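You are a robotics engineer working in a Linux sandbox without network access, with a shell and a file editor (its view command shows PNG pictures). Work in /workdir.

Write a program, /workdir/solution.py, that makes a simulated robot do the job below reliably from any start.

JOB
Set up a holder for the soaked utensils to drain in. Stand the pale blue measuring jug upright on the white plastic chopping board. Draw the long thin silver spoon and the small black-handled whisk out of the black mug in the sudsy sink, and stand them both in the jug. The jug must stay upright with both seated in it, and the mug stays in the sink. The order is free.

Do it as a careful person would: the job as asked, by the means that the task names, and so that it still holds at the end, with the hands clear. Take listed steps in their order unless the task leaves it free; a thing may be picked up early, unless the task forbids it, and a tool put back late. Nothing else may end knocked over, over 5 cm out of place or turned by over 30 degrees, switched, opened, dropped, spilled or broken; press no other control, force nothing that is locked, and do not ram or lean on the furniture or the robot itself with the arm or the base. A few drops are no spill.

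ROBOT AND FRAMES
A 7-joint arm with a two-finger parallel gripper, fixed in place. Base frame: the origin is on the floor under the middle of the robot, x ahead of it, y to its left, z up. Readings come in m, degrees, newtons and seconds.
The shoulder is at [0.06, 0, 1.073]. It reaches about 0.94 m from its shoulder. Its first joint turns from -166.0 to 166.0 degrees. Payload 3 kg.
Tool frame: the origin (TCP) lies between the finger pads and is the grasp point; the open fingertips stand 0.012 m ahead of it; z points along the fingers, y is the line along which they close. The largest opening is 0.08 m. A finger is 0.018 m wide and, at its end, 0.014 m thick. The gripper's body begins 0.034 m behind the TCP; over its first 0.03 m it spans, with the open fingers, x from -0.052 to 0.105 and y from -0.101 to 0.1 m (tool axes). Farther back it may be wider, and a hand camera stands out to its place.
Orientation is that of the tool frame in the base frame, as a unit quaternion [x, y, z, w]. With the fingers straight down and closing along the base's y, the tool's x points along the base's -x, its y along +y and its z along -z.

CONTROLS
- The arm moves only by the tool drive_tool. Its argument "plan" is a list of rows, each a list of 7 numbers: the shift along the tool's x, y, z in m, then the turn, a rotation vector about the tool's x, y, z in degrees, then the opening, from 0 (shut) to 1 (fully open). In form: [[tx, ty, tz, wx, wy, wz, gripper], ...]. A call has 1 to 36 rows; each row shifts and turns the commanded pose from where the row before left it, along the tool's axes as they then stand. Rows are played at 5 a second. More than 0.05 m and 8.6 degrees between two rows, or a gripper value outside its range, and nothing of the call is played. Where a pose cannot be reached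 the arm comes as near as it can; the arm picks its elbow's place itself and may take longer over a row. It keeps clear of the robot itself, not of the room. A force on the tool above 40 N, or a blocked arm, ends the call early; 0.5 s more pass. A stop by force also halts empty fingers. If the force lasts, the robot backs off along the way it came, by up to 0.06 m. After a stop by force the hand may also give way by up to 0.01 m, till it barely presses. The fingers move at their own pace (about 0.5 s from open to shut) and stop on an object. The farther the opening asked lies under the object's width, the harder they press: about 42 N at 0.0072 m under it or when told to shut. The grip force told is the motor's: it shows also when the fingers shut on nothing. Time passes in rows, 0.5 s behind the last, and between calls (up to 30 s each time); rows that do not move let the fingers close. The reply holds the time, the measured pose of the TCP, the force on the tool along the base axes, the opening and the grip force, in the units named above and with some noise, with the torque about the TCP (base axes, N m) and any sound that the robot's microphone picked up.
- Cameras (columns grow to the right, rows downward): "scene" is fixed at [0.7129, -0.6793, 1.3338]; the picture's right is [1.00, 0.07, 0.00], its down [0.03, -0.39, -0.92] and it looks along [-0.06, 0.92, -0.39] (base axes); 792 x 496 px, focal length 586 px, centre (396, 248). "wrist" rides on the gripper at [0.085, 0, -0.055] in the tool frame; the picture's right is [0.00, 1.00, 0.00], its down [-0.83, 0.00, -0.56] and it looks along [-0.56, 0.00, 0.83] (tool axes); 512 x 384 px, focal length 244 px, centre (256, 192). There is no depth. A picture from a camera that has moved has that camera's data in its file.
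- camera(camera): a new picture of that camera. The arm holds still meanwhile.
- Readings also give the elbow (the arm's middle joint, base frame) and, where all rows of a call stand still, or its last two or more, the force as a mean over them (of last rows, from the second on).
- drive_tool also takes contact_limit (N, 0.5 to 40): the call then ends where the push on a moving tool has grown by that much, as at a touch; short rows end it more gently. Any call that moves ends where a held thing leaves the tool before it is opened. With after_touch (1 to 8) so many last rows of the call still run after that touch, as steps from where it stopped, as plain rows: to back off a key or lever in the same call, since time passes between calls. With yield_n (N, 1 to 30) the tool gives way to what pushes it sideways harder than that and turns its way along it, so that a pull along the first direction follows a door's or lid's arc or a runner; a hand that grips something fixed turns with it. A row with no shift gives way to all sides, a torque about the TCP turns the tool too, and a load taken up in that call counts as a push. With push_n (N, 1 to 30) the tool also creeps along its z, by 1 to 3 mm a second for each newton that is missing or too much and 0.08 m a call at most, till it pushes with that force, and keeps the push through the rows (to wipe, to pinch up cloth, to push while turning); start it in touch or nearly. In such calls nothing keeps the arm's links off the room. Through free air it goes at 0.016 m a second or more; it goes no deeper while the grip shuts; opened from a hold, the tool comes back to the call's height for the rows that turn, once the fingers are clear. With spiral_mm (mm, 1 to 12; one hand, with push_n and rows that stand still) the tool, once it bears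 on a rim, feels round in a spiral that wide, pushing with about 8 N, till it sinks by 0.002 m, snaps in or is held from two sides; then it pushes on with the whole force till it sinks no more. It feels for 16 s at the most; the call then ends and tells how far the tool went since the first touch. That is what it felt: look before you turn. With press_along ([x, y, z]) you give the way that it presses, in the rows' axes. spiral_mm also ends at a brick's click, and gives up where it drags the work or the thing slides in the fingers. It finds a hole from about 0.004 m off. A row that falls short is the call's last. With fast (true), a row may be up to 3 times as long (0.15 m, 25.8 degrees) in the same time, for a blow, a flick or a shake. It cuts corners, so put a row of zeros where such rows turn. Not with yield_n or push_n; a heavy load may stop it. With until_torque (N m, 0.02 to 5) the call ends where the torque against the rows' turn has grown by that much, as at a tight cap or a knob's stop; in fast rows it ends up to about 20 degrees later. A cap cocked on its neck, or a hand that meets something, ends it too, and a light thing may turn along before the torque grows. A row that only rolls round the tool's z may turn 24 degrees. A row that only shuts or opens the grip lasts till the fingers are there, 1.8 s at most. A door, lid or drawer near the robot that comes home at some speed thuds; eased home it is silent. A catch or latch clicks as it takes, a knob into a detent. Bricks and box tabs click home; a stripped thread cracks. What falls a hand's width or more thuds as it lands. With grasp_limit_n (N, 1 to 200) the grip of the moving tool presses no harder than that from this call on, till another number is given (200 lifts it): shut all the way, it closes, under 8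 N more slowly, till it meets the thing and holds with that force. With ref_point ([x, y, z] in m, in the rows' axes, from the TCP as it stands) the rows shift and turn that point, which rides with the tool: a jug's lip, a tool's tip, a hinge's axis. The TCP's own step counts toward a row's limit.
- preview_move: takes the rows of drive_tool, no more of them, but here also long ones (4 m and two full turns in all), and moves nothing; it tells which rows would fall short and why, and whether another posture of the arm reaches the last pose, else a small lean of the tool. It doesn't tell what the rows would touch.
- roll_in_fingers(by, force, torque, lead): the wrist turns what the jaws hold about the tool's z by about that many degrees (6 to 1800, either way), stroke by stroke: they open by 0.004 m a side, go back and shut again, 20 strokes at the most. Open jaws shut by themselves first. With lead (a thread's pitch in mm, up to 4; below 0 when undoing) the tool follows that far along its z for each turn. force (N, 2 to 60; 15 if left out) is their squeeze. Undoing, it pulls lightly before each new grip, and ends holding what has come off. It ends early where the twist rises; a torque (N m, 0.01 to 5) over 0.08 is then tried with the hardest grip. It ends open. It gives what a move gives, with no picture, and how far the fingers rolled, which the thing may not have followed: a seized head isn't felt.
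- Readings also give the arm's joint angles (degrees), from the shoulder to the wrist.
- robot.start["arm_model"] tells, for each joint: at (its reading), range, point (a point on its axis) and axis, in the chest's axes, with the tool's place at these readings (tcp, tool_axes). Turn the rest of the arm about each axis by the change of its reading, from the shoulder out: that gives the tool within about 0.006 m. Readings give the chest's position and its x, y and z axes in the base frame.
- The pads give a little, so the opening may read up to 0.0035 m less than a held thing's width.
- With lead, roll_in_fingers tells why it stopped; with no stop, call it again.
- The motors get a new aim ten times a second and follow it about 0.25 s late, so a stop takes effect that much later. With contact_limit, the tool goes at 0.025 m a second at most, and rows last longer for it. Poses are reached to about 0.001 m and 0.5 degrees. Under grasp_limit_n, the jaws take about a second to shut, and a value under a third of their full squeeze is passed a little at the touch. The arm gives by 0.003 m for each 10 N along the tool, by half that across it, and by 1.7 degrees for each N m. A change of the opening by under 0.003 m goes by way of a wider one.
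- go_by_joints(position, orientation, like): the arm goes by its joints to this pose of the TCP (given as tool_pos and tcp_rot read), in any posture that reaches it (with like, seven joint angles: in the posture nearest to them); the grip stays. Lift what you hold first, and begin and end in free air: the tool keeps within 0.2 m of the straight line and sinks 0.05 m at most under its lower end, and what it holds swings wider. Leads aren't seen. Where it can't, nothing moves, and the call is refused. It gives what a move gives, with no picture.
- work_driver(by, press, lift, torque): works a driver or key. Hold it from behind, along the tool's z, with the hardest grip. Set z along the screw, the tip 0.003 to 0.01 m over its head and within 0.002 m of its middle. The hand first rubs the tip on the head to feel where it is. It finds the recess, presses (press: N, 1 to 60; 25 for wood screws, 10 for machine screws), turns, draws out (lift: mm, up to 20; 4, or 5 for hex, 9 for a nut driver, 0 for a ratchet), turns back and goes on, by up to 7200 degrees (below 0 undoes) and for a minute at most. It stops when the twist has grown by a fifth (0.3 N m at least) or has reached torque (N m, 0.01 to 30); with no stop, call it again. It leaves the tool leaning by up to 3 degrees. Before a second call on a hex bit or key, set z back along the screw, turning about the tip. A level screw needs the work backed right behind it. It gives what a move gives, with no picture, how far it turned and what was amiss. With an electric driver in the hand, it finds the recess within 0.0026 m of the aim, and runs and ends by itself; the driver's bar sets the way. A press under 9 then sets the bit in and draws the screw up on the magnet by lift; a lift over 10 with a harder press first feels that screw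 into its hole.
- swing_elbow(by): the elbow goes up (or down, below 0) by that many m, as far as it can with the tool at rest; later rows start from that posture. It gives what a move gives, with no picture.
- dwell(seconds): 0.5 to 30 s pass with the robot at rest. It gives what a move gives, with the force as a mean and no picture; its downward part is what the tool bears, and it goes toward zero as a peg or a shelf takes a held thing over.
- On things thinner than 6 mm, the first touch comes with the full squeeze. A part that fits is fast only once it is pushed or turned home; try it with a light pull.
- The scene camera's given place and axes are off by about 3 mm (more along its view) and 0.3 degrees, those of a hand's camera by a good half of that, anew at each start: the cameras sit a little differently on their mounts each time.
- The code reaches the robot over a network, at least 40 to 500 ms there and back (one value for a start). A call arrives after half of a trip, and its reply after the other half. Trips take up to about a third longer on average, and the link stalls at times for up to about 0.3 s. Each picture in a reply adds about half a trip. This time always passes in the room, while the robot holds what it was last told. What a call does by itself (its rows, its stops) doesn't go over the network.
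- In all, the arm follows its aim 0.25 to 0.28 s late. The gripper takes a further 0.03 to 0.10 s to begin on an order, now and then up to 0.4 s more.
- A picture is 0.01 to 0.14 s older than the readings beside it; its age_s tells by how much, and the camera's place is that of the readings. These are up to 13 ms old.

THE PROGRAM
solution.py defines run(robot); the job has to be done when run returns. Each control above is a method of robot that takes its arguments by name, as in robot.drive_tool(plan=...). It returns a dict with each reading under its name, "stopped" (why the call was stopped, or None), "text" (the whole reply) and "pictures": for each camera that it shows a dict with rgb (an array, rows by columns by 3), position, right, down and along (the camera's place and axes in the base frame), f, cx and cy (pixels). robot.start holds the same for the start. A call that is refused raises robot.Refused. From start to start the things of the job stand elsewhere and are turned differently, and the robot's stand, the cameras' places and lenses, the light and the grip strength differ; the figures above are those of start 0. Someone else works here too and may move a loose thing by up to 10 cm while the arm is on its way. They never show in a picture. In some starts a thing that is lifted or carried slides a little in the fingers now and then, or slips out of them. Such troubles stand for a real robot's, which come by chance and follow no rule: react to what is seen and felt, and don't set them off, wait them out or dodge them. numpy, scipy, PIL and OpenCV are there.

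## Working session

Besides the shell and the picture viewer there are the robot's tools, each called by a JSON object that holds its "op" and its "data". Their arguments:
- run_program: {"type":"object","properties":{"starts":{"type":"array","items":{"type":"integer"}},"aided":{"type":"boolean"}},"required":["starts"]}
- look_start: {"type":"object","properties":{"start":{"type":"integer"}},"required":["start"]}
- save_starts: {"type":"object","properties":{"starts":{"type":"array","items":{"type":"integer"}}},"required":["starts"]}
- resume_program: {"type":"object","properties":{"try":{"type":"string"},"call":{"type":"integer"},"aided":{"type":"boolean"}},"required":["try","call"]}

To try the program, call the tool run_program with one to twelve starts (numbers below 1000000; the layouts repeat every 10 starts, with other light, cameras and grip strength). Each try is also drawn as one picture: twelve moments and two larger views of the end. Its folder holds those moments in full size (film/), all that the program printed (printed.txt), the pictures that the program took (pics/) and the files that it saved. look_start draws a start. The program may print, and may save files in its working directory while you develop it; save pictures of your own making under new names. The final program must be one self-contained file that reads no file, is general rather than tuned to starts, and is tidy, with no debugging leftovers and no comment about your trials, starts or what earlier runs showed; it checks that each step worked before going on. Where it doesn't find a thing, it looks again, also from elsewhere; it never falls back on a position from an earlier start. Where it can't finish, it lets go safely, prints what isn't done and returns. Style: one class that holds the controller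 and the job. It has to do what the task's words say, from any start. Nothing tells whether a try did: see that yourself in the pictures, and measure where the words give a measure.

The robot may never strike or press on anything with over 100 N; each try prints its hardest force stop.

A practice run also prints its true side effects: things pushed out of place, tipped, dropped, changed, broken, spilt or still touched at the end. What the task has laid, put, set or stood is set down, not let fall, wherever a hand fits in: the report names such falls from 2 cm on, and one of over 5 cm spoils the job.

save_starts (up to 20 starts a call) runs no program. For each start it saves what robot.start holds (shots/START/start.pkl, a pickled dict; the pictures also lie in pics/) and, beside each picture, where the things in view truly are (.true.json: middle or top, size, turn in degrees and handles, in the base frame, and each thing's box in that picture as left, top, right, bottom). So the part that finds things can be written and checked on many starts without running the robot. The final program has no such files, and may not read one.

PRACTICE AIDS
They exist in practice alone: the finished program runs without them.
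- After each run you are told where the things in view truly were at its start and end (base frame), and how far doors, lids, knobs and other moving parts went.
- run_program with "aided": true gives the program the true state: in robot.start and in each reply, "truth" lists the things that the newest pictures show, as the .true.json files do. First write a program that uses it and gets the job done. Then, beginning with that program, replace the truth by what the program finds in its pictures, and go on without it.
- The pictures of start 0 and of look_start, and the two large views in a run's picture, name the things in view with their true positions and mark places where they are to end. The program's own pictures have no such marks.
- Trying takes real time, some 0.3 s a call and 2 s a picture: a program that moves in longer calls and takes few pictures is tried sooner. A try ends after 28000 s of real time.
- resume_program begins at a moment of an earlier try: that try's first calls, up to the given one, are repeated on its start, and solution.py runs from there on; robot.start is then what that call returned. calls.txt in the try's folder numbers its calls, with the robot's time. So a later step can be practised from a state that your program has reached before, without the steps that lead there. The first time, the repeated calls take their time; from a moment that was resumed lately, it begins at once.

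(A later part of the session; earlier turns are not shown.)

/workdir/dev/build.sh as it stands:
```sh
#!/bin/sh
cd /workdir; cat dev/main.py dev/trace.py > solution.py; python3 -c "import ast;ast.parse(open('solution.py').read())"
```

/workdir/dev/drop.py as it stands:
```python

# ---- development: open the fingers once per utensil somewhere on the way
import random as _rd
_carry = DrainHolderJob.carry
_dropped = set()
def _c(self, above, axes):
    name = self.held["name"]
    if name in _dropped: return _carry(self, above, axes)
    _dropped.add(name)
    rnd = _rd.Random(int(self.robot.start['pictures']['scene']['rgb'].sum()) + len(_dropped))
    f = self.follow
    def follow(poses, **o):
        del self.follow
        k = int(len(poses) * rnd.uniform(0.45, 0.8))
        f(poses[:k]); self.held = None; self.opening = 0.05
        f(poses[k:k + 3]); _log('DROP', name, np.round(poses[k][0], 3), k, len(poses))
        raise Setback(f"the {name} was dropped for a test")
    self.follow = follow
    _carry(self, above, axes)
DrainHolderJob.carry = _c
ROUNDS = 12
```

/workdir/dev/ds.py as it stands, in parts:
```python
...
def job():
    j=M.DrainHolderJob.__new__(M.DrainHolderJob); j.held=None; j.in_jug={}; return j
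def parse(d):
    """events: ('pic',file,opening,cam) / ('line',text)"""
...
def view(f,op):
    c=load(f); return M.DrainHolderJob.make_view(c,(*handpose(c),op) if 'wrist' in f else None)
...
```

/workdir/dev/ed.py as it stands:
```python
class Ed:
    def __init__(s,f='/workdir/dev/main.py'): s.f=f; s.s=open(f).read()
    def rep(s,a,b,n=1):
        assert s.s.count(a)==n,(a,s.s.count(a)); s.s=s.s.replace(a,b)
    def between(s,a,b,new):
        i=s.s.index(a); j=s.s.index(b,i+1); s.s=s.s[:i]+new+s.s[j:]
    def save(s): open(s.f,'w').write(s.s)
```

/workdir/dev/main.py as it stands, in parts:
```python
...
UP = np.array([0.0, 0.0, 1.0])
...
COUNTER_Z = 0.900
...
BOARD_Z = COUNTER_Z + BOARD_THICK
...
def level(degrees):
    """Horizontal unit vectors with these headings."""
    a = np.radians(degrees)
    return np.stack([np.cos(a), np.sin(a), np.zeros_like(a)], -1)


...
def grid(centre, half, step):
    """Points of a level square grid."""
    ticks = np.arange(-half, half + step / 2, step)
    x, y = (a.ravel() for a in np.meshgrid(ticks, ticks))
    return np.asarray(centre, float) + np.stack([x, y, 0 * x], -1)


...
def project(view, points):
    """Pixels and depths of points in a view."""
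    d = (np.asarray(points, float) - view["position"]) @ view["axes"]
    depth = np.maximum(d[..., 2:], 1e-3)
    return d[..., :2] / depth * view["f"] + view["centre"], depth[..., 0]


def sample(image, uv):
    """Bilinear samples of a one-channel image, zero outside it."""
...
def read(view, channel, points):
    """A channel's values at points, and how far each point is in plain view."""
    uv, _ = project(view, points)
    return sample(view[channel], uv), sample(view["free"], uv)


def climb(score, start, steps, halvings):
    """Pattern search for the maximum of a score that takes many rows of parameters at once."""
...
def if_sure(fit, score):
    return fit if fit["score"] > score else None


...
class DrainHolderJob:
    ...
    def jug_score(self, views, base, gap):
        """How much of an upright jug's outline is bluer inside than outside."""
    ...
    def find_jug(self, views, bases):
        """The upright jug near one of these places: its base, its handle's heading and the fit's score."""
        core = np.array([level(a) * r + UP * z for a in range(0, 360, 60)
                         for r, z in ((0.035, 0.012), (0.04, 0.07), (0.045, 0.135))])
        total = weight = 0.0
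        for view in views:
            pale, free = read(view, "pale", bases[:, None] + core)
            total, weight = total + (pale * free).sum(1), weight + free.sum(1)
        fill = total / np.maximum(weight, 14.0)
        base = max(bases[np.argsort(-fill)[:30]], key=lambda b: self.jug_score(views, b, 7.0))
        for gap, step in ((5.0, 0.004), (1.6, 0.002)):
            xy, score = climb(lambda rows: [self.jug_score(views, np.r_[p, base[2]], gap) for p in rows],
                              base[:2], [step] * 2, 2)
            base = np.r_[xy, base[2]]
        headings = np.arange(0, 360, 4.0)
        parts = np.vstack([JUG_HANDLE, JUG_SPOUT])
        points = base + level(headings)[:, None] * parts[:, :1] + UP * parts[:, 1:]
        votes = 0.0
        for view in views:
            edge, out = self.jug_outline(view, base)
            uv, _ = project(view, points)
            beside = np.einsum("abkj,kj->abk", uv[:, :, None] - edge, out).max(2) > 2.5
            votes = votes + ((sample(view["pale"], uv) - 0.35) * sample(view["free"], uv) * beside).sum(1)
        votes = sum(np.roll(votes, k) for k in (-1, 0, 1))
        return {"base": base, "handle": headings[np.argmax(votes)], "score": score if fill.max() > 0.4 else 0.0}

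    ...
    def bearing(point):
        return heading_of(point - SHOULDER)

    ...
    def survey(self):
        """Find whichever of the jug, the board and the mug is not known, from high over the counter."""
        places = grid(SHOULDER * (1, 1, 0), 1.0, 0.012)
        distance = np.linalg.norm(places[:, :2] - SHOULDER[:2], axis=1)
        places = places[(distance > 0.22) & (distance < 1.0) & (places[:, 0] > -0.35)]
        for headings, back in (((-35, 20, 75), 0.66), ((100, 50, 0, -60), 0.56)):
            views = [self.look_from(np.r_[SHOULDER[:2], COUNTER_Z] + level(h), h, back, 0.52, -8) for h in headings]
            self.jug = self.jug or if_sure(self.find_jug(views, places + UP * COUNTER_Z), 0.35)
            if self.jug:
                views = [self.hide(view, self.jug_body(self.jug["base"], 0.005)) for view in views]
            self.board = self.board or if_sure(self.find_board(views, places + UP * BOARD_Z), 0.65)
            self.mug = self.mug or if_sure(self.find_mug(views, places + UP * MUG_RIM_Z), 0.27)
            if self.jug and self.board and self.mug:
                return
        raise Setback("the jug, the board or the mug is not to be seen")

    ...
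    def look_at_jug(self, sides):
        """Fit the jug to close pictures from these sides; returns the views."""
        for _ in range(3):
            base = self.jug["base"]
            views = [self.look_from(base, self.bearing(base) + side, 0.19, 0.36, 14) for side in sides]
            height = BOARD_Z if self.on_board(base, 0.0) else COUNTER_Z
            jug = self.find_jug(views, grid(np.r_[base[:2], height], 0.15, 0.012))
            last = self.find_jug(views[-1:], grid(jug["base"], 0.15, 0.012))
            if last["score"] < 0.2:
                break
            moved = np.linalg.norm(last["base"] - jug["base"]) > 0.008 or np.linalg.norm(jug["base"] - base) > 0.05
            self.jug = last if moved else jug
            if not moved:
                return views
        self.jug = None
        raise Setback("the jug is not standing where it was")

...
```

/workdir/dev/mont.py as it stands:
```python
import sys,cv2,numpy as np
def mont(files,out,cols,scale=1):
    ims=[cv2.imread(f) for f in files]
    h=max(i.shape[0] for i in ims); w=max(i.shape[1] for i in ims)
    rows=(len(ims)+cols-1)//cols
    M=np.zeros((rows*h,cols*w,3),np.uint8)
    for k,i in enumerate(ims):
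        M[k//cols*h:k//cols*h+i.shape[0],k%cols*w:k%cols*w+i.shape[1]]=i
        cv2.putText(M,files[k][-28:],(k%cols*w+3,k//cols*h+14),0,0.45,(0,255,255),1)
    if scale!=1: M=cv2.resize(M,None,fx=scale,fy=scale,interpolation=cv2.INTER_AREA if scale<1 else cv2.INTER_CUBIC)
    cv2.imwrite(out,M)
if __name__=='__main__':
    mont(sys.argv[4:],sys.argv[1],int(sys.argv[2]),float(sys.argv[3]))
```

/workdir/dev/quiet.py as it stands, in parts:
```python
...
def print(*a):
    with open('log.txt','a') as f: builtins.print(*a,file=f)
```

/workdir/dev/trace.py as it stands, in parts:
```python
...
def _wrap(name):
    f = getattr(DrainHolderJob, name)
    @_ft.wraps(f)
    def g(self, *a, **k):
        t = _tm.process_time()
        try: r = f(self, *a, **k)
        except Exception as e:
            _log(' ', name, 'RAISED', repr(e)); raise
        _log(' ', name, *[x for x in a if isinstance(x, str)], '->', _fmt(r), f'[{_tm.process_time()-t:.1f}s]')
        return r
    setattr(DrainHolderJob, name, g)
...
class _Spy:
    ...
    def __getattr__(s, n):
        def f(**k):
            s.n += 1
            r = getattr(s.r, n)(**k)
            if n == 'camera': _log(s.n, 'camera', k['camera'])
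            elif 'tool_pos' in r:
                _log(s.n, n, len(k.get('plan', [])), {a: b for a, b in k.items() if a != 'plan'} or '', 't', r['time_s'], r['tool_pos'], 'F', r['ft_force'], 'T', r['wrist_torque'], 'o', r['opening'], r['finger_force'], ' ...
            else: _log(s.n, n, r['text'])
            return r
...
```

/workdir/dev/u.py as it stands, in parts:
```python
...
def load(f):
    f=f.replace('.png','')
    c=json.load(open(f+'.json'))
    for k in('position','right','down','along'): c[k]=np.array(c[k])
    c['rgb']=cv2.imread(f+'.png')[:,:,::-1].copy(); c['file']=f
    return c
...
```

View /tmp/m.png

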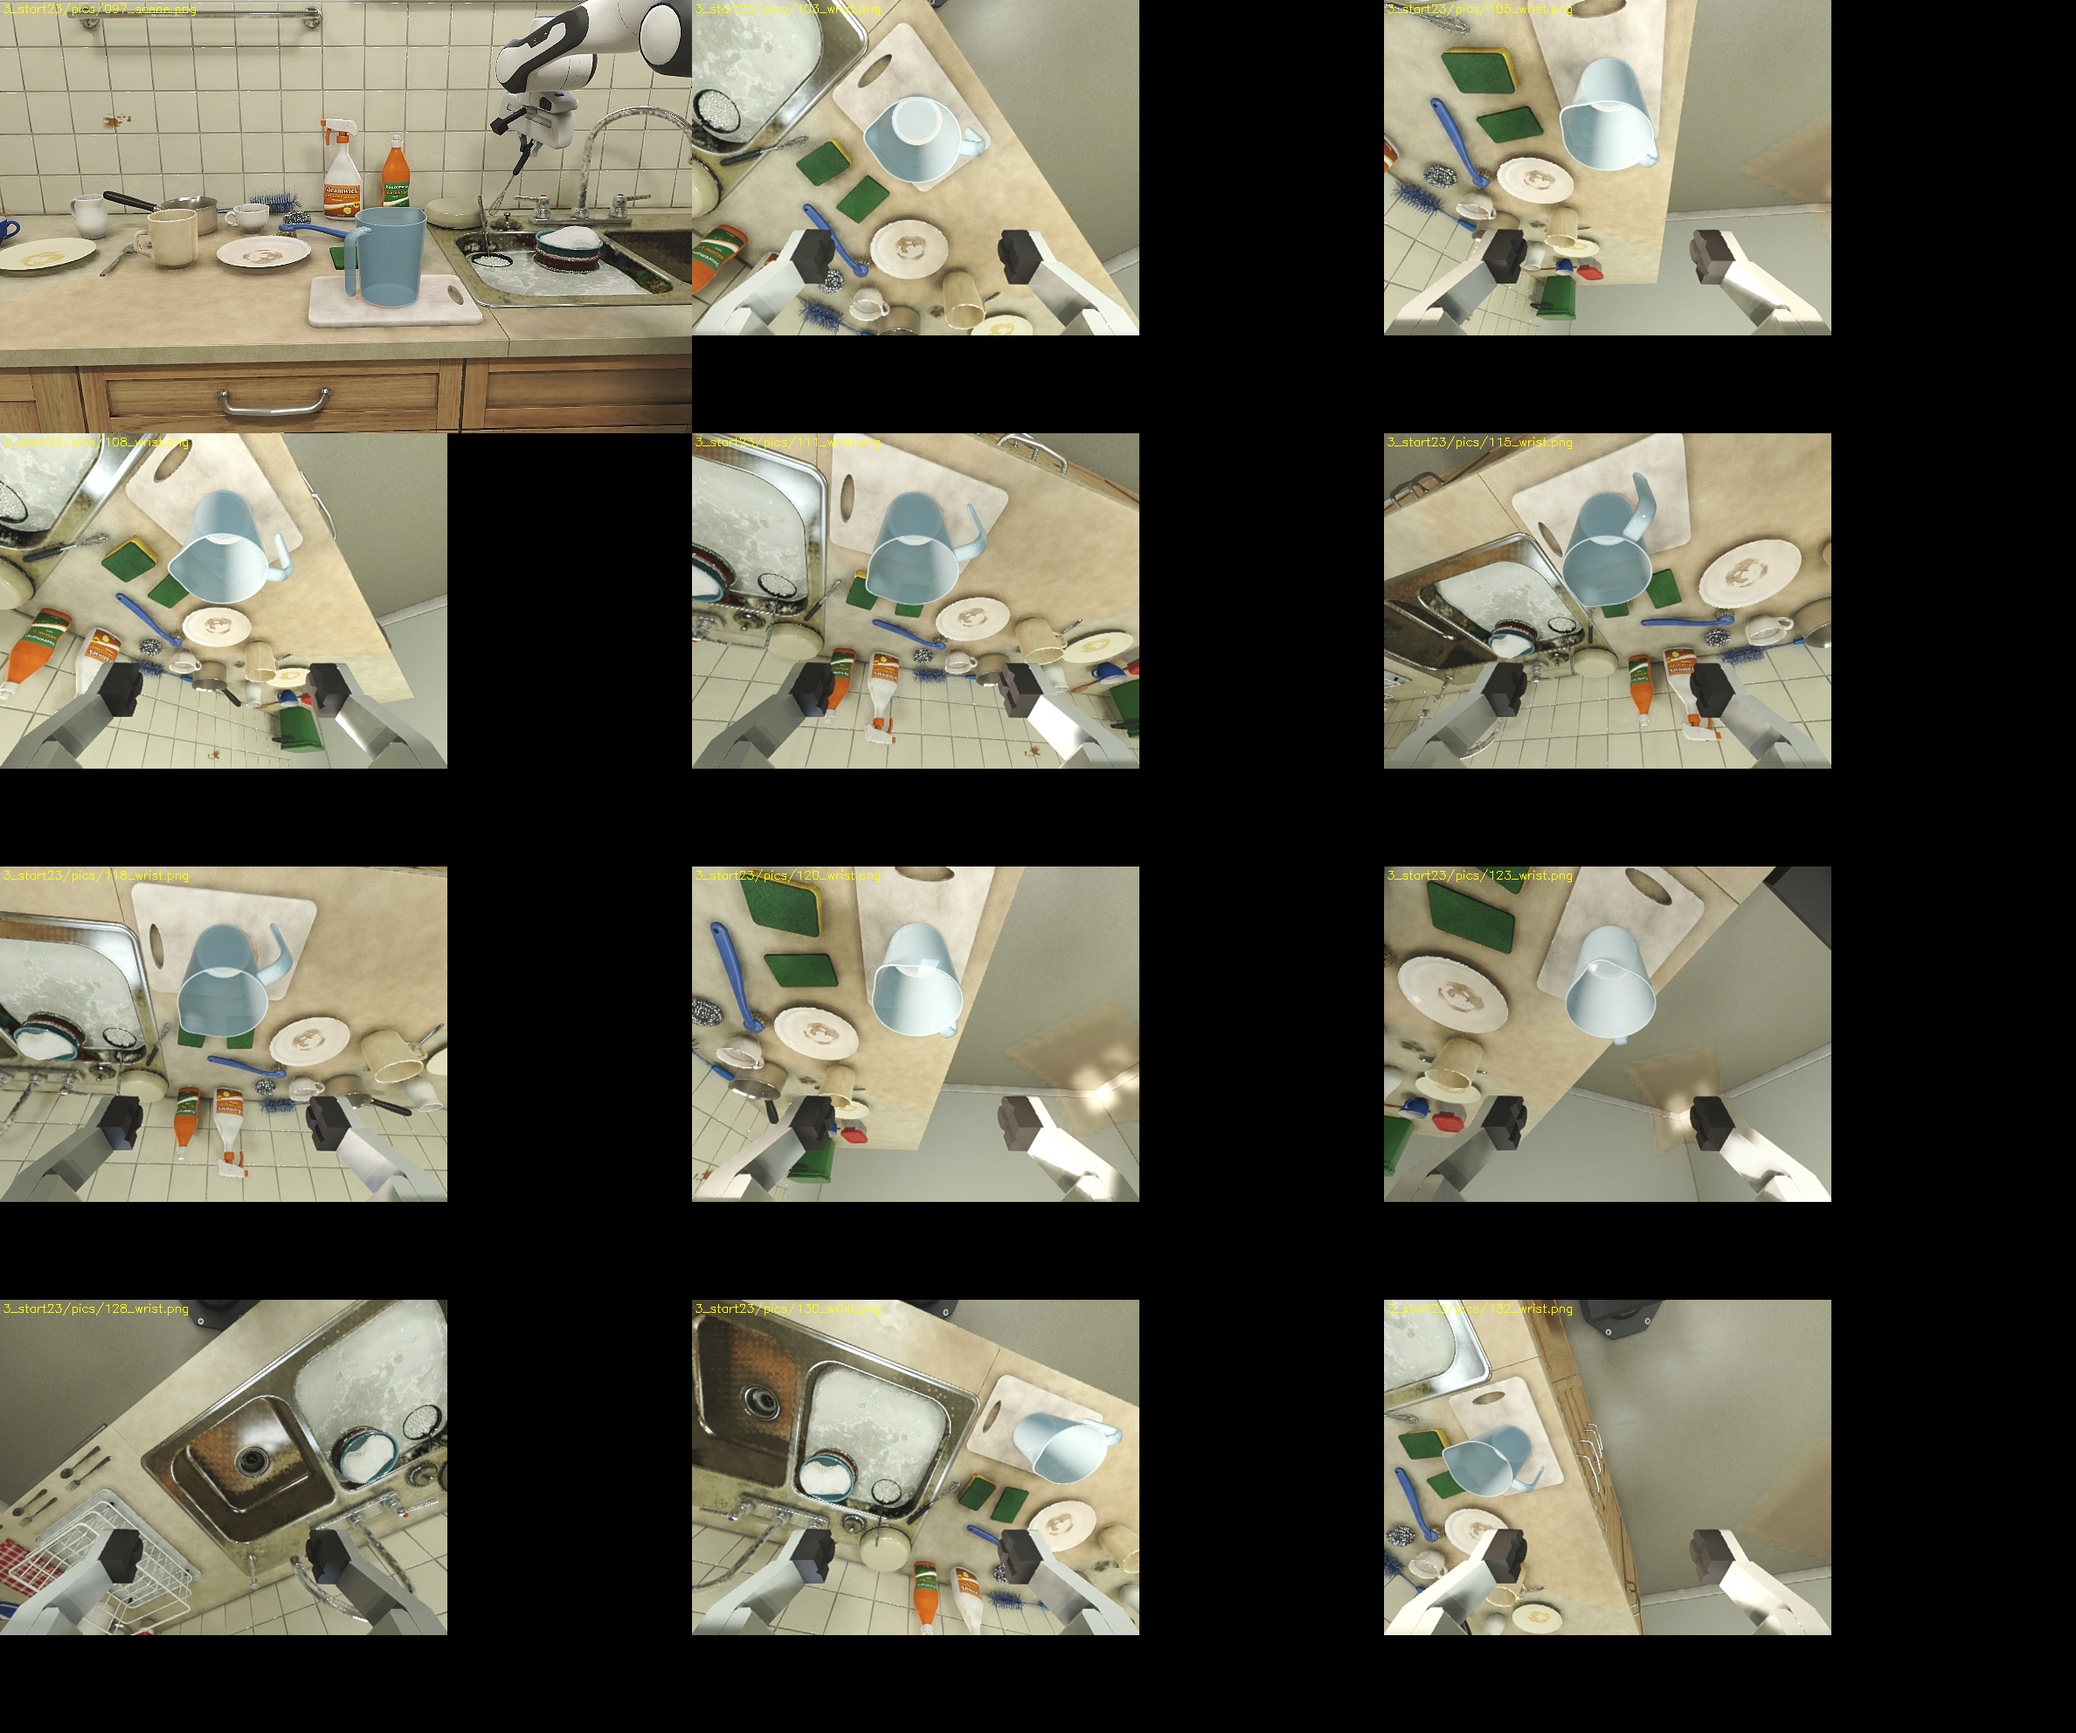

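```bash
cd /workdir/dev && cat > t11.py <<'E'
import sys
from ds import *
from main import *
from multiprocessing import Pool
def items(pattern):
    out=[]
    for d in sorted(glob.glob('/workdir/runs/'+pattern)):
        ev=parse(d); pend=[]; good=None
        for e in ev:
            if e[0]=='pic':
                if 'wrist' in e[1]: pend.append(e[1:])
                else: pend=[]
                continue
            l=e[1]
            if 'find_board' in l or 'find_mug' in l: pend=[]
            if 'find_jug' in l:
                b=np.array(eval(re.search(r'base=(\[.*?\])',l).group(1))); sc=float(re.search(r'score=([\d.]+)',l).group(1))
                for p in pend:
                    if load(p[0])['position'][2]<1.33 and sc>0.15: out.append((p,b,len(pend)))
                pend=[]
    return out
core = np.array([level(a) * r + UP * z for a in range(0, 360, 60) for r, z in ((0.035, 0.012), (0.04, 0.07), (0.045, 0.135))])
def one(it):
    p,b,n=it; j=job(); v=view(*p)
    pale,free=read(v,'pale',b+core)
    cool,_=read(v,'cool',b+core)
    xy,s=climb(lambda rows:[j.jug_score([v],np.r_[q,b[2]],1.6) for q in rows],b[:2],[0.002]*2,2)
    return (pale*free).sum()/max(free.sum(),14), s, np.linalg.norm(xy-b[:2]), np.median(cool), n
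if __name__=='__main__':
    cv2.setNumThreads(1)
    I=items('009_*')+items('010_*')+items('011_*')+items('013_start23')[:30]
    pickle.dump(I,open('jugviews.pkl','wb'))
    with Pool(2) as p: R=np.array(p.map(one,I))
    print(len(I)); print(np.round(np.percentile(R,[0,1,5,25,50,100],axis=0),3))
    for k in (0,1):
        for i in np.argsort(R[:,k])[:10]: print(I[i][0][0][-32:],np.round(R[i],3))
        print()
E
python3 t11.py
```

```text
533
[[3.22e-01 2.72e-01 0.00e+00 1.84e-01 1.00e+00]
 [3.68e-01 3.46e-01 0.00e+00 1.87e-01 1.00e+00]
 [6.14e-01 4.06e-01 0.00e+00 2.52e-01 1.00e+00]
 [7.91e-01 4.98e-01 0.00e+00 3.05e-01 3.00e+00]
 [8.60e-01 5.56e-01 1.00e-03 3.26e-01 3.00e+00]
 [1.00e+00 8.34e-01 3.00e-03 4.13e-01 3.00e+00]]
s/013_start23/pics/123_wrist.png [3.22e-01 4.97e-01 1.00e-03 1.86e-01 2.00e+00]
s/013_start23/pics/154_wrist.png [3.23e-01 4.93e-01 1.00e-03 1.87e-01 2.00e+00]
s/009_start19/pics/188_wrist.png [3.61e-01 5.09e-01 1.00e-03 1.84e-01 2.00e+00]
s/009_start19/pics/091_wrist.png [3.64e-01 5.07e-01 1.00e-03 1.86e-01 2.00e+00]
s/009_start19/pics/157_wrist.png [3.66e-01 5.10e-01 1.00e-03 1.87e-01 2.00e+00]
s/009_start19/pics/125_wrist.png [3.66e-01 5.17e-01 1.00e-03 1.85e-01 2.00e+00]
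s/009_start19/pics/220_wrist.png [3.72e-01 5.10e-01 1.00e-03 1.84e-01 2.00e+00]
s/013_start23/pics/120_wrist.png [4.78e-01 5.46e-01 1.00e-03 2.10e-01 2.00e+00]
s/010_start23/pics/026_wrist.png [0.48  0.383 0.    0.212 1.   ]
s/013_start23/pics/151_wrist.png [4.85e-01 5.37e-01 1.00e-03 2.11e-01 2.00e+00]

s/011_start43/pics/027_wrist.png [0.915 0.272 0.    0.336 1.   ]
s/010_start24/pics/027_wrist.png [0.642 0.301 0.    0.258 1.   ]
s/010_start24/pics/024_wrist.png [0.812 0.316 0.    0.306 1.   ]
ns/009_start2/pics/135_wrist.png [6.78e-01 3.32e-01 1.00e-03 2.88e-01 3.00e+00]
s/010_start20/pics/026_wrist.png [0.712 0.343 0.001 0.268 1.   ]
s/010_start22/pics/049_wrist.png [8.78e-01 3.45e-01 1.00e-03 3.18e-01 3.00e+00]
ns/009_start2/pics/094_wrist.png [7.38e-01 3.48e-01 1.00e-03 2.93e-01 3.00e+00]
s/009_start10/pics/029_wrist.png [0.949 0.35  0.    0.345 1.   ]
s/010_start23/pics/024_wrist.png [0.485 0.354 0.    0.231 1.   ]
s/010_start25/pics/028_wrist.png [0.859 0.357 0.    0.305 1.   ]
```

```bash
cd /workdir/dev && python3 - <<'E'
from ed import Ed
e=Ed()
e.rep("score if fill.max() > 0.4 else 0.0","score if fill.max() > 0.2 else 0.0")
e.rep("if_sure(self.find_jug(views, places + UP * COUNTER_Z), 0.35)","if_sure(self.find_jug(views, places + UP * (COUNTER_Z + BOARD_Z) / 2), 0.3)")
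e.rep('''            last = self.find_jug(views[-1:], grid(jug["base"], 0.15, 0.012))
''','''            last = if_sure(self.find_jug(views[-1:], grid(jug["base"], 0.15, 0.012)), 0.2) or jug
''')
e.save()
t=Ed('trace.py')
t.rep("    f = getattr(DrainHolderJob, name)\n","    f = getattr(DrainHolderJob, name)\n    if isinstance(vars(DrainHolderJob)[name], staticmethod): f = (lambda h: lambda self, *a, **k: h(*a, **k))(f)\n")
t.rep("{a: b for a, b in k.items() if a != 'plan'} or ''","{a: b for a, b in k.items() if a in ('contact_limit', 'grasp_limit_n')} or ''")
t.save()
E
cat main.py trace.py drop.py > ../solution.py
```

```text
(no output)
```

{"op": "run_program", "data": {"starts": [21,23]}}

```text
start 21: the program ran to its end; ended at 812 s after 515 calls; force stops 0; side effects: whisk was dropped, not set down; picture: runs/014_start21/film.png
truly, at the start (base frame, m): measuring jug middle [0.411, 0.747, 0.972], turned 121.0 degrees; plastic board middle [0.416, 0.314, 0.905], turned 88.0 degrees; long spoon middle [0.857, -0.096, 0.87], turned -158.0 degrees; small whisk middle [0.813, -0.129, 0.845], turned 84.0 degrees; sponge middle [0.68, 0.135, 0.916]; scouring pad middle [0.695, 0.255, 0.905]
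truly, at the end (base frame, m): measuring jug middle [0.415, 0.324, 0.983], turned 93.0 degrees; plastic board middle [0.416, 0.314, 0.905], turned 88.0 degrees; long spoon middle [0.467, 0.315, 1.039], turned 177.0 degrees; small whisk middle [0.677, 0.085, 0.909], turned 165.0 degrees; sink stopper middle [0.92, -0.161, 0.92], turned -82.0 degrees; bowl middle [0.791, -0.265, 0.882], turned -90.0 degrees; bowl middle [0.791, -0.265, 0.854], turned -90.0 degrees; hot tap middle [0.95, -0.251, 0.96], turned to 0.0 degrees (shut 0.0, open 80.0); mug middle [0.796, -0.1, 0.798], turned -162.0 degrees; enamel dish middle [0.979, -0.04, 0.925], turned -70.0 degrees; bowl middle [0.791, -0.265, 0.826], turned -90.0 degrees; washing-up liquid middle [1.025, 0.115, 1.012], turned -82.0 degrees; tap spout middle [0.89, -0.437, 1.127], turned to 50.0 degrees (shut -50.0, open 50.0); scouring pad middle [0.695, 0.255, 0.905]; cold tap middle [0.95, -0.48, 0.96], turned to 0.0 degrees (shut 0.0, open 80.0)
truly, parts that move: top kitchen drawer slides from 0 (shut) to 475 (open) mm: 0 at the start, 0 to 0 on the way, 0 at the end; hot tap turns from 0 (shut) to 80 (open) degrees: 0 at the start, 0 to 0 on the way, 0 at the end; tap spout turns from -50 (shut) to 50 (open) degrees: 50 at the start, 50 to 50 on the way, 50 at the end; cold tap turns from 0 (shut) to 80 (open) degrees: 0 at the start, 0 to 0 on the way, 0 at the end; spray bottle trigger turns from 0 (shut) to 20 (open) degrees: -0 at the start, -0 to -0 on the way, -0 at the end
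Looking again, as the whisk was dropped for a test.
Looking again, as the whisk is not to be seen.
Looking again, as the spoon was dropped for a test.
Looking again, as the fingers did not get round the spoon.
Looking again, as the whisk is not to be seen.
Looking again, as the whisk is not to be seen.
Looking again, as the whisk is not to be seen.
Looking again, as the whisk is not to be seen.
Looking again, as the whisk is not to be seen.
Looking again, as the whisk is not to be seen.
Not done: the whisk is not standing in the jug.

start 23: the program ran to its end; ended at 744 s after 507 calls; force stops 0; side effects: long spoon was dropped, not set down; picture: runs/014_start23/film.png
truly, at the start (base frame, m): measuring jug middle [0.392, 0.8, 0.972], turned 142.0 degrees; plastic board middle [0.43, 0.44, 0.905], turned -90.0 degrees; long spoon middle [0.807, 0.154, 0.87], turned -158.0 degrees; small whisk middle [0.763, 0.121, 0.845], turned 84.0 degrees; sponge middle [0.63, 0.385, 0.916]
truly, at the end (base frame, m): measuring jug middle [0.419, 0.455, 0.983], turned 125.0 degrees; plastic board middle [0.43, 0.44, 0.905], turned -90.0 degrees; long spoon middle [0.639, 0.479, 0.925], turned -102.0 degrees; small whisk middle [0.465, 0.457, 1.016], turned -172.0 degrees; sink stopper middle [0.87, 0.089, 0.92], turned -82.0 degrees; bowl middle [0.741, -0.015, 0.882], turned -90.0 degrees; hot tap middle [0.9, -0.001, 0.96], turned to 0.0 degrees (shut 0.0, open 80.0); bowl middle [0.741, -0.015, 0.854], turned -90.0 degrees; enamel dish middle [0.93, 0.21, 0.925], turned -70.0 degrees; mug middle [0.746, 0.15, 0.798], turned -162.0 degrees; bowl middle [0.741, -0.015, 0.826], turned -90.0 degrees; sponge middle [0.633, 0.397, 0.918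]; tap spout middle [0.84, -0.187, 1.127], turned to 50.0 degrees (shut -50.0, open 50.0); washing-up liquid middle [0.975, 0.365, 1.012], turned -82.0 degrees; scouring pad middle [0.645, 0.505, 0.905]; cold tap middle [0.9, -0.23, 0.96], turned to 0.0 degrees (shut 0.0, open 80.0)
truly, parts that move: top kitchen drawer slides from 0 (shut) to 475 (open) mm: 0 at the start, 0 to 0 on the way, 0 at the end; hot tap turns from 0 (shut) to 80 (open) degrees: 0 at the start, 0 to 0 on the way, 0 at the end; tap spout turns from -50 (shut) to 50 (open) degrees: 50 at the start, 50 to 50 on the way, 50 at the end; cold tap turns from 0 (shut) to 80 (open) degrees: 0 at the start, 0 to 0 on the way, 0 at the end; spray bottle trigger turns from 0 (shut) to 20 (open) degrees: -0 at the start, -0 to -0 on the way, -0 at the end
Looking again, as the whisk was dropped for a test.
Looking again, as the spoon was dropped for a test.
Looking again, as the spoon is not to be seen.
Looking again, as the spoon is not to be seen.
Looking again, as the spoon is not to be seen.
Looking again, as the spoon is not to be seen.
Looking again, as the spoon is not to be seen.
Looking again, as the spoon is not to be seen.
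Looking again, as the spoon is not to be seen.
Looking again, as the spoon is not to be seen.
Not done: the spoon is not standing in the jug.
```

```bash
cd /workdir && for s in 21 23; do grep -E "DROP|find_fallen|find_lying|plan_pick|pick_up|grip |measure_held|grasp_limit_n': 1|plan_seat|limit': 2.5" runs/014_start$s/log.txt | cut -c1-190 | head -32; echo; done; python3 dev/mont.py /tmp/m.png 3 0.8 $(ls runs/014_start21/pics/*scene.png | tail -6 | head -3) $(ls runs/014_start23/pics/*scene.png | sed -n '3,5p')
```

```text
  grip jug -> True [0.0s]
  grip whisk -> True [0.0s]
  plan_seat -> ([0.464, 0.3035, 1.0884] z[0.19, 0.34, -0.92]y[-0.65, 0.75, 0.14] [0.4285, 0.3061, 0.915]) [0.6s]
DROP whisk [0.614 0.136 1.246] 13 24
  find_fallen whisk -> {foot=[0.7778, 0.0573, 0.908] axis=[-0.9703, 0.2419, 0.0] score=0.6277} [2.4s]
  find_lying whisk -> {foot=[0.763, 0.0672, 0.8025] axis=[-0.722, 0.2003, 0.6623] tip=[0.615, 0.1083, 0.9383] score=0.1659} [0.2s]
  grip spoon -> True [0.0s]
  plan_seat -> ([0.4799, 0.3056, 1.1269] z[0.23, 0.4, -0.89]y[-0.65, 0.74, 0.17] [0.429, 0.3092, 0.915]) [0.5s]
DROP spoon [0.592 0.191 1.312] 15 23
  find_fallen spoon -> {foot=[0.5975, 0.1516, 0.908] axis=[0.9272, 0.3746, 0.0] score=0.4659} [2.4s]
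  find_lying spoon -> {foot=[0.594, 0.154, 0.9116] axis=[0.9379, 0.3448, 0.0387] tip=[0.8303, 0.2409, 0.9214] score=0.909} [0.2s]
  plan_pick spoon -> ([0.805, 0.2316, 0.9224] z[0.0, 0.0, -1.0]y[-0.35, 0.94, 0.0] 0.225) [0.0s]
  pick_up RAISED Setback('the fingers did not get round the spoon')
  find_fallen spoon -> {foot=[0.5935, 0.1496, 0.908] axis=[0.9272, 0.3746, 0.0] score=0.4399} [3.2s]
  find_lying spoon -> {foot=[0.592, 0.1524, 0.9118] axis=[0.9365, 0.348, 0.0422] tip=[0.828, 0.2401, 0.9225] score=0.8958} [0.2s]
  plan_pick spoon -> ([0.7746, 0.2202, 0.9221] z[0.0, 0.0, -1.0]y[-0.35, 0.94, 0.0] 0.195) [0.0s]
213 drive_tool 1 {'grasp_limit_n': 1} t 353.1 [0.7747, 0.2225, 0.9209] F [-0.4, -0.3, 1.3] T [0.01, -0.03, 0.01] o 0.0086 1.7 q [27, 46, -14, 72, 12, 62, -9]  
  grip spoon -> True [0.0s]
  pick_up spoon -> None [0.3s]
  plan_seat -> ([0.4751, 0.3059, 1.1046] z[0.23, 0.4, -0.89]y[-0.65, 0.74, 0.17] [0.4295, 0.3091, 0.915]) [0.6s]
  measure_held -> 35 [0.1s]
225 drive_tool 31 {'contact_limit': 2.5} t 375.3 [0.4737, 0.3073, 1.134] F [0.0, -0.1, -0.7] T [0.0, -0.02, 0.02] o 0.0075 44.0 q [46, -20, -11, 138, 13, 38, -12]  
226 drive_tool 21 {'contact_limit': 2.5} t 379.3 [0.4753, 0.3068, 1.1069] F [-0.3, -0.9, 1.1] T [-0.02, 0.08, 0.0] o 0.0075 44.0 q [47, -18, -12, 140, 15, 33, -15] stopped in row 16: the for
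  find_fallen whisk -> {foot=[0.7768, 0.0539, 0.908] axis=[-0.9613, 0.2756, 0.0] score=0.6278} [2.4s]
  find_lying whisk -> {foot=[0.7803, 0.0654, 1.0261] axis=[-0.8469, 0.2429, -0.473] tip=[0.6067, 0.1151, 0.9292] score=0.2161} [0.2s]
  find_fallen whisk -> {foot=[0.4295, 0.3347, 0.908] axis=[0.2419, 0.9703, 0.0] score=0.6226} [3.4s]
  find_lying whisk -> {foot=[0.4375, 0.3172, 0.902] axis=[0.2419, 0.9703, 0.0] tip=[0.4871, 0.5161, 0.902] score=0.03} [0.1s]
  find_fallen whisk -> {foot=[0.7778, 0.0573, 0.908] axis=[-0.9703, 0.2419, 0.0] score=0.6383} [2.5s]
  find_lying whisk -> {foot=[0.7958, 0.0693, 0.9392] axis=[-0.971, 0.2259, 0.0787] tip=[0.5967, 0.1156, 0.9553] score=0.1858} [0.2s]
  find_fallen whisk -> {foot=[0.4295, 0.3367, 0.908] axis=[0.2419, 0.9703, 0.0] score=0.63} [2.3s]
  find_lying whisk -> {foot=[0.4375, 0.3192, 0.902] axis=[0.2419, 0.9703, 0.0] tip=[0.4871, 0.5181, 0.902] score=0.03} [0.2s]
  find_fallen whisk -> {foot=[0.4295, 0.3347, 0.908] axis=[0.2419, 0.9703, 0.0] score=0.6318} [2.8s]

  grip jug -> True [0.0s]
  grip whisk -> True [0.0s]
  plan_seat -> ([0.4749, 0.4506, 1.0884] z[0.13, 0.37, -0.92]y[-0.76, 0.63, 0.14] [0.4394, 0.4472, 0.915]) [0.6s]
DROP whisk [0.575 0.326 1.273] 14 22
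  find_fallen whisk -> {foot=[0.6048, 0.3192, 0.908] axis=[0.9511, -0.309, 0.0] score=0.6768} [2.3s]
  find_lying whisk -> {foot=[0.6023, 0.3217, 0.9026] axis=[0.9465, -0.313, 0.0787] tip=[0.7963, 0.2575, 0.9187] score=0.7599} [0.2s]
  plan_pick whisk -> ([0.7774, 0.2638, 0.9191] z[0.0, -0.0, -1.0]y[0.31, 0.95, 0.0] 0.185) [0.0s]
90 drive_tool 1 {'grasp_limit_n': 1} t 148.1 [0.7779, 0.2632, 0.919] F [0.7, 1.5, 0.7] T [0.01, 0.01, 0.0] o 0.0159 3.7 q [28, 50, -13, 66, 11, 65, 34]  
  grip whisk -> True [0.0s]
  pick_up whisk -> None [0.3s]
  plan_seat -> ([0.4755, 0.4492, 1.0962] z[0.19, 0.43, -0.88]y[-0.76, 0.63, 0.14] [0.4384, 0.4456, 0.915]) [0.5s]
  measure_held -> 29.25 [0.1s]
  plan_seat -> ([0.4755, 0.4492, 1.0962] z[0.12, 0.36, -0.92]y[-0.76, 0.63, 0.14] [0.4384, 0.4456, 0.915]) [0.5s]
  measure_held -> 30 [0.1s]
103 drive_tool 31 {'contact_limit': 2.5} t 172.2 [0.4771, 0.4505, 1.1268] F [-0.6, 0.1, -0.3] T [0.04, 0.0, -0.05] o 0.0146 27.2 q [55, 0, -9, 117, 14, 43, -12]  
104 drive_tool 22 {'contact_limit': 2.5} t 175.2 [0.4766, 0.4499, 1.108] F [0.4, -0.3, 0.5] T [0.0, 0.0, 0.0] o 0.0146 26.9 q [55, 0, -9, 119, 15, 41, -13] stopped in row 12: the force on th
  grip spoon -> True [0.0s]
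  plan_seat -> ([0.3751, 0.4703, 1.1304] z[0.44, 0.33, -0.84]y[-0.76, 0.63, -0.15] [0.4057, 0.4564, 0.915]) [0.7s]
DROP spoon [0.587 0.346 1.305] 11 24
  find_fallen spoon -> {foot=[0.6835, -0.0645, 0.908] axis=[-0.9994, 0.0349, 0.0] score=0.3833} [2.5s]
  find_lying spoon -> {foot=[0.6867, -0.082, 0.9627] axis=[-0.971, 0.0545, -0.2328] tip=[0.442, -0.0683, 0.9041] score=0.1343} [0.2s]
  find_fallen spoon -> {foot=[0.6855, -0.0645, 0.908] axis=[-0.9994, 0.0349, 0.0] score=0.3941} [2.6s]
  find_lying spoon -> {foot=[0.6982, -0.068, 0.9073] axis=[-0.9956, -0.0213, 0.091] tip=[0.4473, -0.0734, 0.9302] score=0.09801} [0.2s]
  find_fallen spoon -> {foot=[0.6835, -0.0645, 0.908] axis=[-0.9994, 0.0349, 0.0] score=0.3855} [2.5s]
  find_lying spoon -> {foot=[0.6837, -0.0952, 0.8496] axis=[-0.9234, 0.1172, 0.3655] tip=[0.451, -0.0657, 0.9418] score=0.1233} [0.2s]
  find_fallen spoon -> {foot=[0.6855, -0.0645, 0.908] axis=[-0.9994, 0.0349, 0.0] score=0.3838} [4.1s]
  find_lying spoon -> {foot=[0.6918, -0.0903, 0.8859] axis=[-0.9602, 0.1286, 0.2478] tip=[0.4498, -0.0578, 0.9483] score=0.101} [0.2s]
  find_fallen spoon -> {foot=[0.6855, -0.0645, 0.908] axis=[-0.9994, 0.0349, 0.0] score=0.3875} [2.5s]
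  find_lying spoon -> {foot=[0.6875, -0.0797, 0.9791] axis=[-0.9523, 0.0433, -0.3021] tip=[0.4475, -0.0688, 0.903] score=0.1218} [0.2s]
  find_fallen spoon -> {foot=[0.6855, -0.0645, 0.908] axis=[-0.9994, 0.0349, 0.0] score=0.396} [2.6s]
  find_lying spoon -> {foot=[0.6863, -0.0952, 0.8559] axis=[-0.9327, 0.1216, 0.3396] tip=[0.4513, -0.0645, 0.9415] score=0.1255} [0.3s]
  find_fallen spoon -> {foot=[0.6875, -0.0645, 0.908] axis=[-0.9994, 0.0349, 0.0] score=0.3922} [3.0s]
```

View /tmp/m.png

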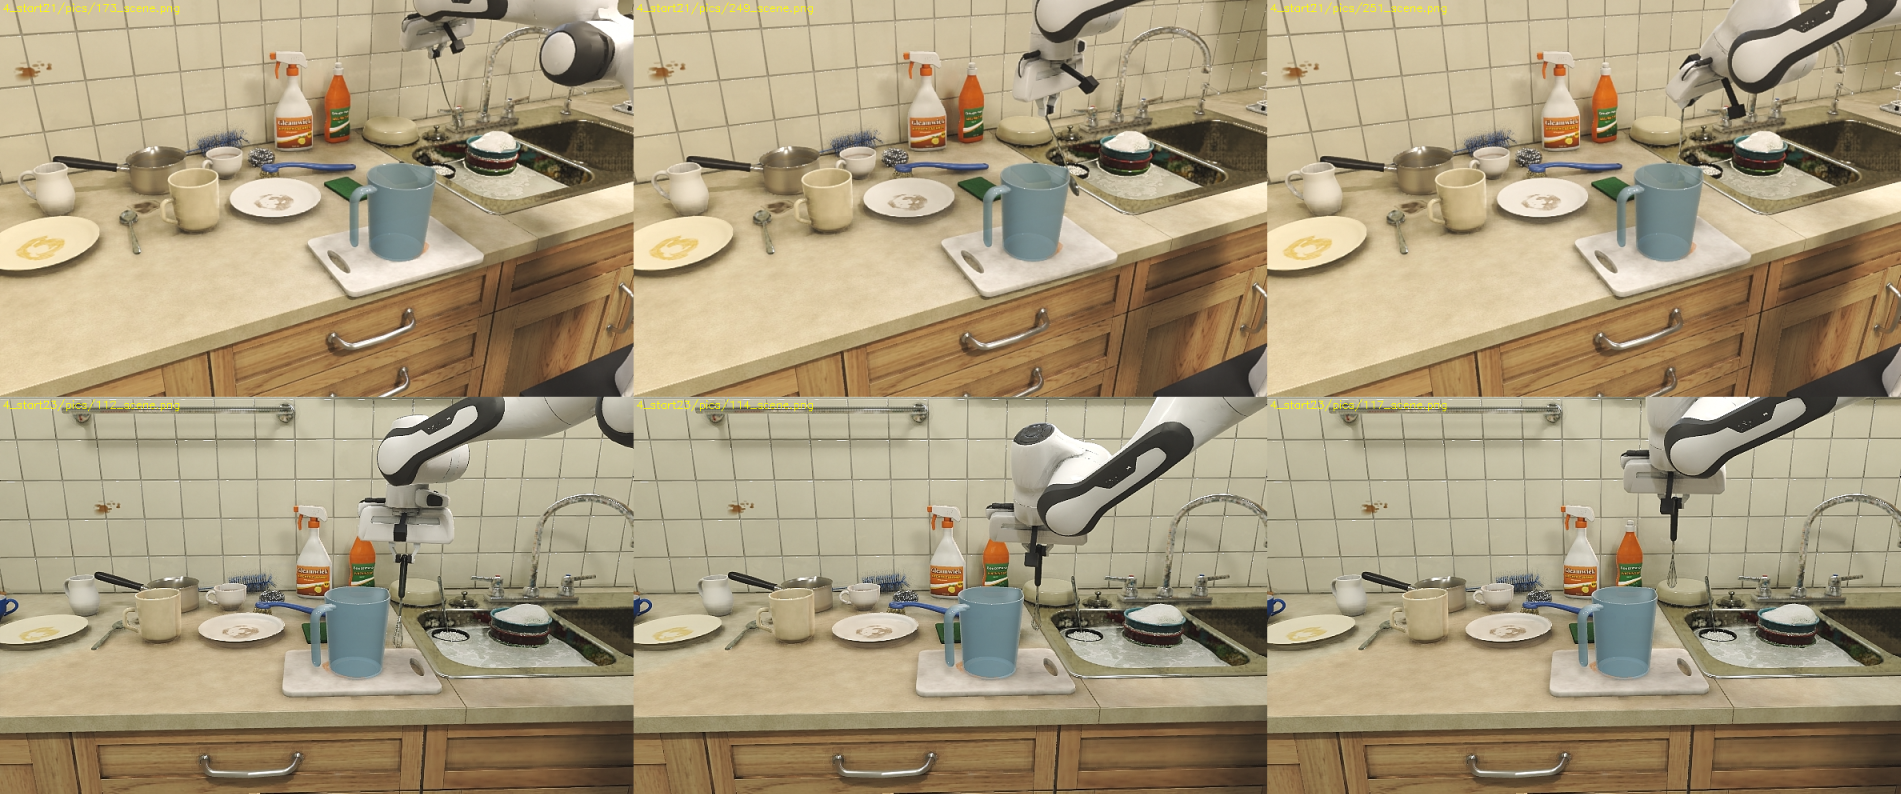

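```bash
cd /workdir/dev && cat > t12.py <<'E'
import sys
from ds import *
from main import *
def cases(pattern):
    out=[]
    for d in sorted(glob.glob('/workdir/runs/'+pattern)):
        ev=parse(d); last=None; over=[]; before={}; seen=set(); pend=[]
        for e in ev:
            if e[0]=='pic':
                if 'wrist' in e[1]:
                    pend.append(e[1:])
                    if abs(load(e[1])['position'][2]-1.40)<0.008: over.append(e[1:])
                continue
            l=e[1]
            if 'DROP' in l: before[l.split()[1]]=over[-1]
            if 'find_fallen' in l:
                n=l.split()[1]; pend=[]
                if n not in seen and n in before: seen.add(n); out.append((d,n,before[n],over[-1]))
    return out
if __name__=='__main__':
    ims=[]
    for d,n,b,a in cases(sys.argv[1]):
        B,A=view(*b),view(*a); c=load(a[0]); middle=c['position']+level(DrainHolderJob.bearing(c['position']))*0.1
        places = grid(np.r_[middle[:2], COUNTER_Z + 0.008], 0.42, 0.002); places = places.reshape(421, -1, 3)
        (new, x), (old, y) = ((np.array([sample(c, uv) for c in v["colours"]]), sample(v["free"], uv)) for v, uv in ((v, project(v, places)[0]) for v in (A, B)))
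        seen = x * y > 0.9
        old += np.median((new - old)[:, seen], 1)[:, None, None]
        near = np.ones((3, 3), np.uint8)
        change = np.array([np.maximum(n - cv2.dilate(o, near), cv2.erode(o, near) - n) for n, o in zip(new, old)])
        change = np.tanh(np.maximum(change.mean(0) - 0.02, 0) / 0.15).astype(np.float32) * seen
        f=lambda z:np.clip(np.exp(z)-12,0,255).transpose(1,2,0)[:,:,::-1]
        ims.append(np.hstack([f(old),f(new),np.repeat(change[...,None]*255,3,2)]))
    cv2.imwrite('/tmp/m.png',np.vstack(ims))
E
python3 t12.py '014_*'
```

```text
[ WARN:0@6.941] global loadsave.cpp:1063 imwrite_ Unsupported depth image for selected encoder is fallbacked to CV_8U.
```

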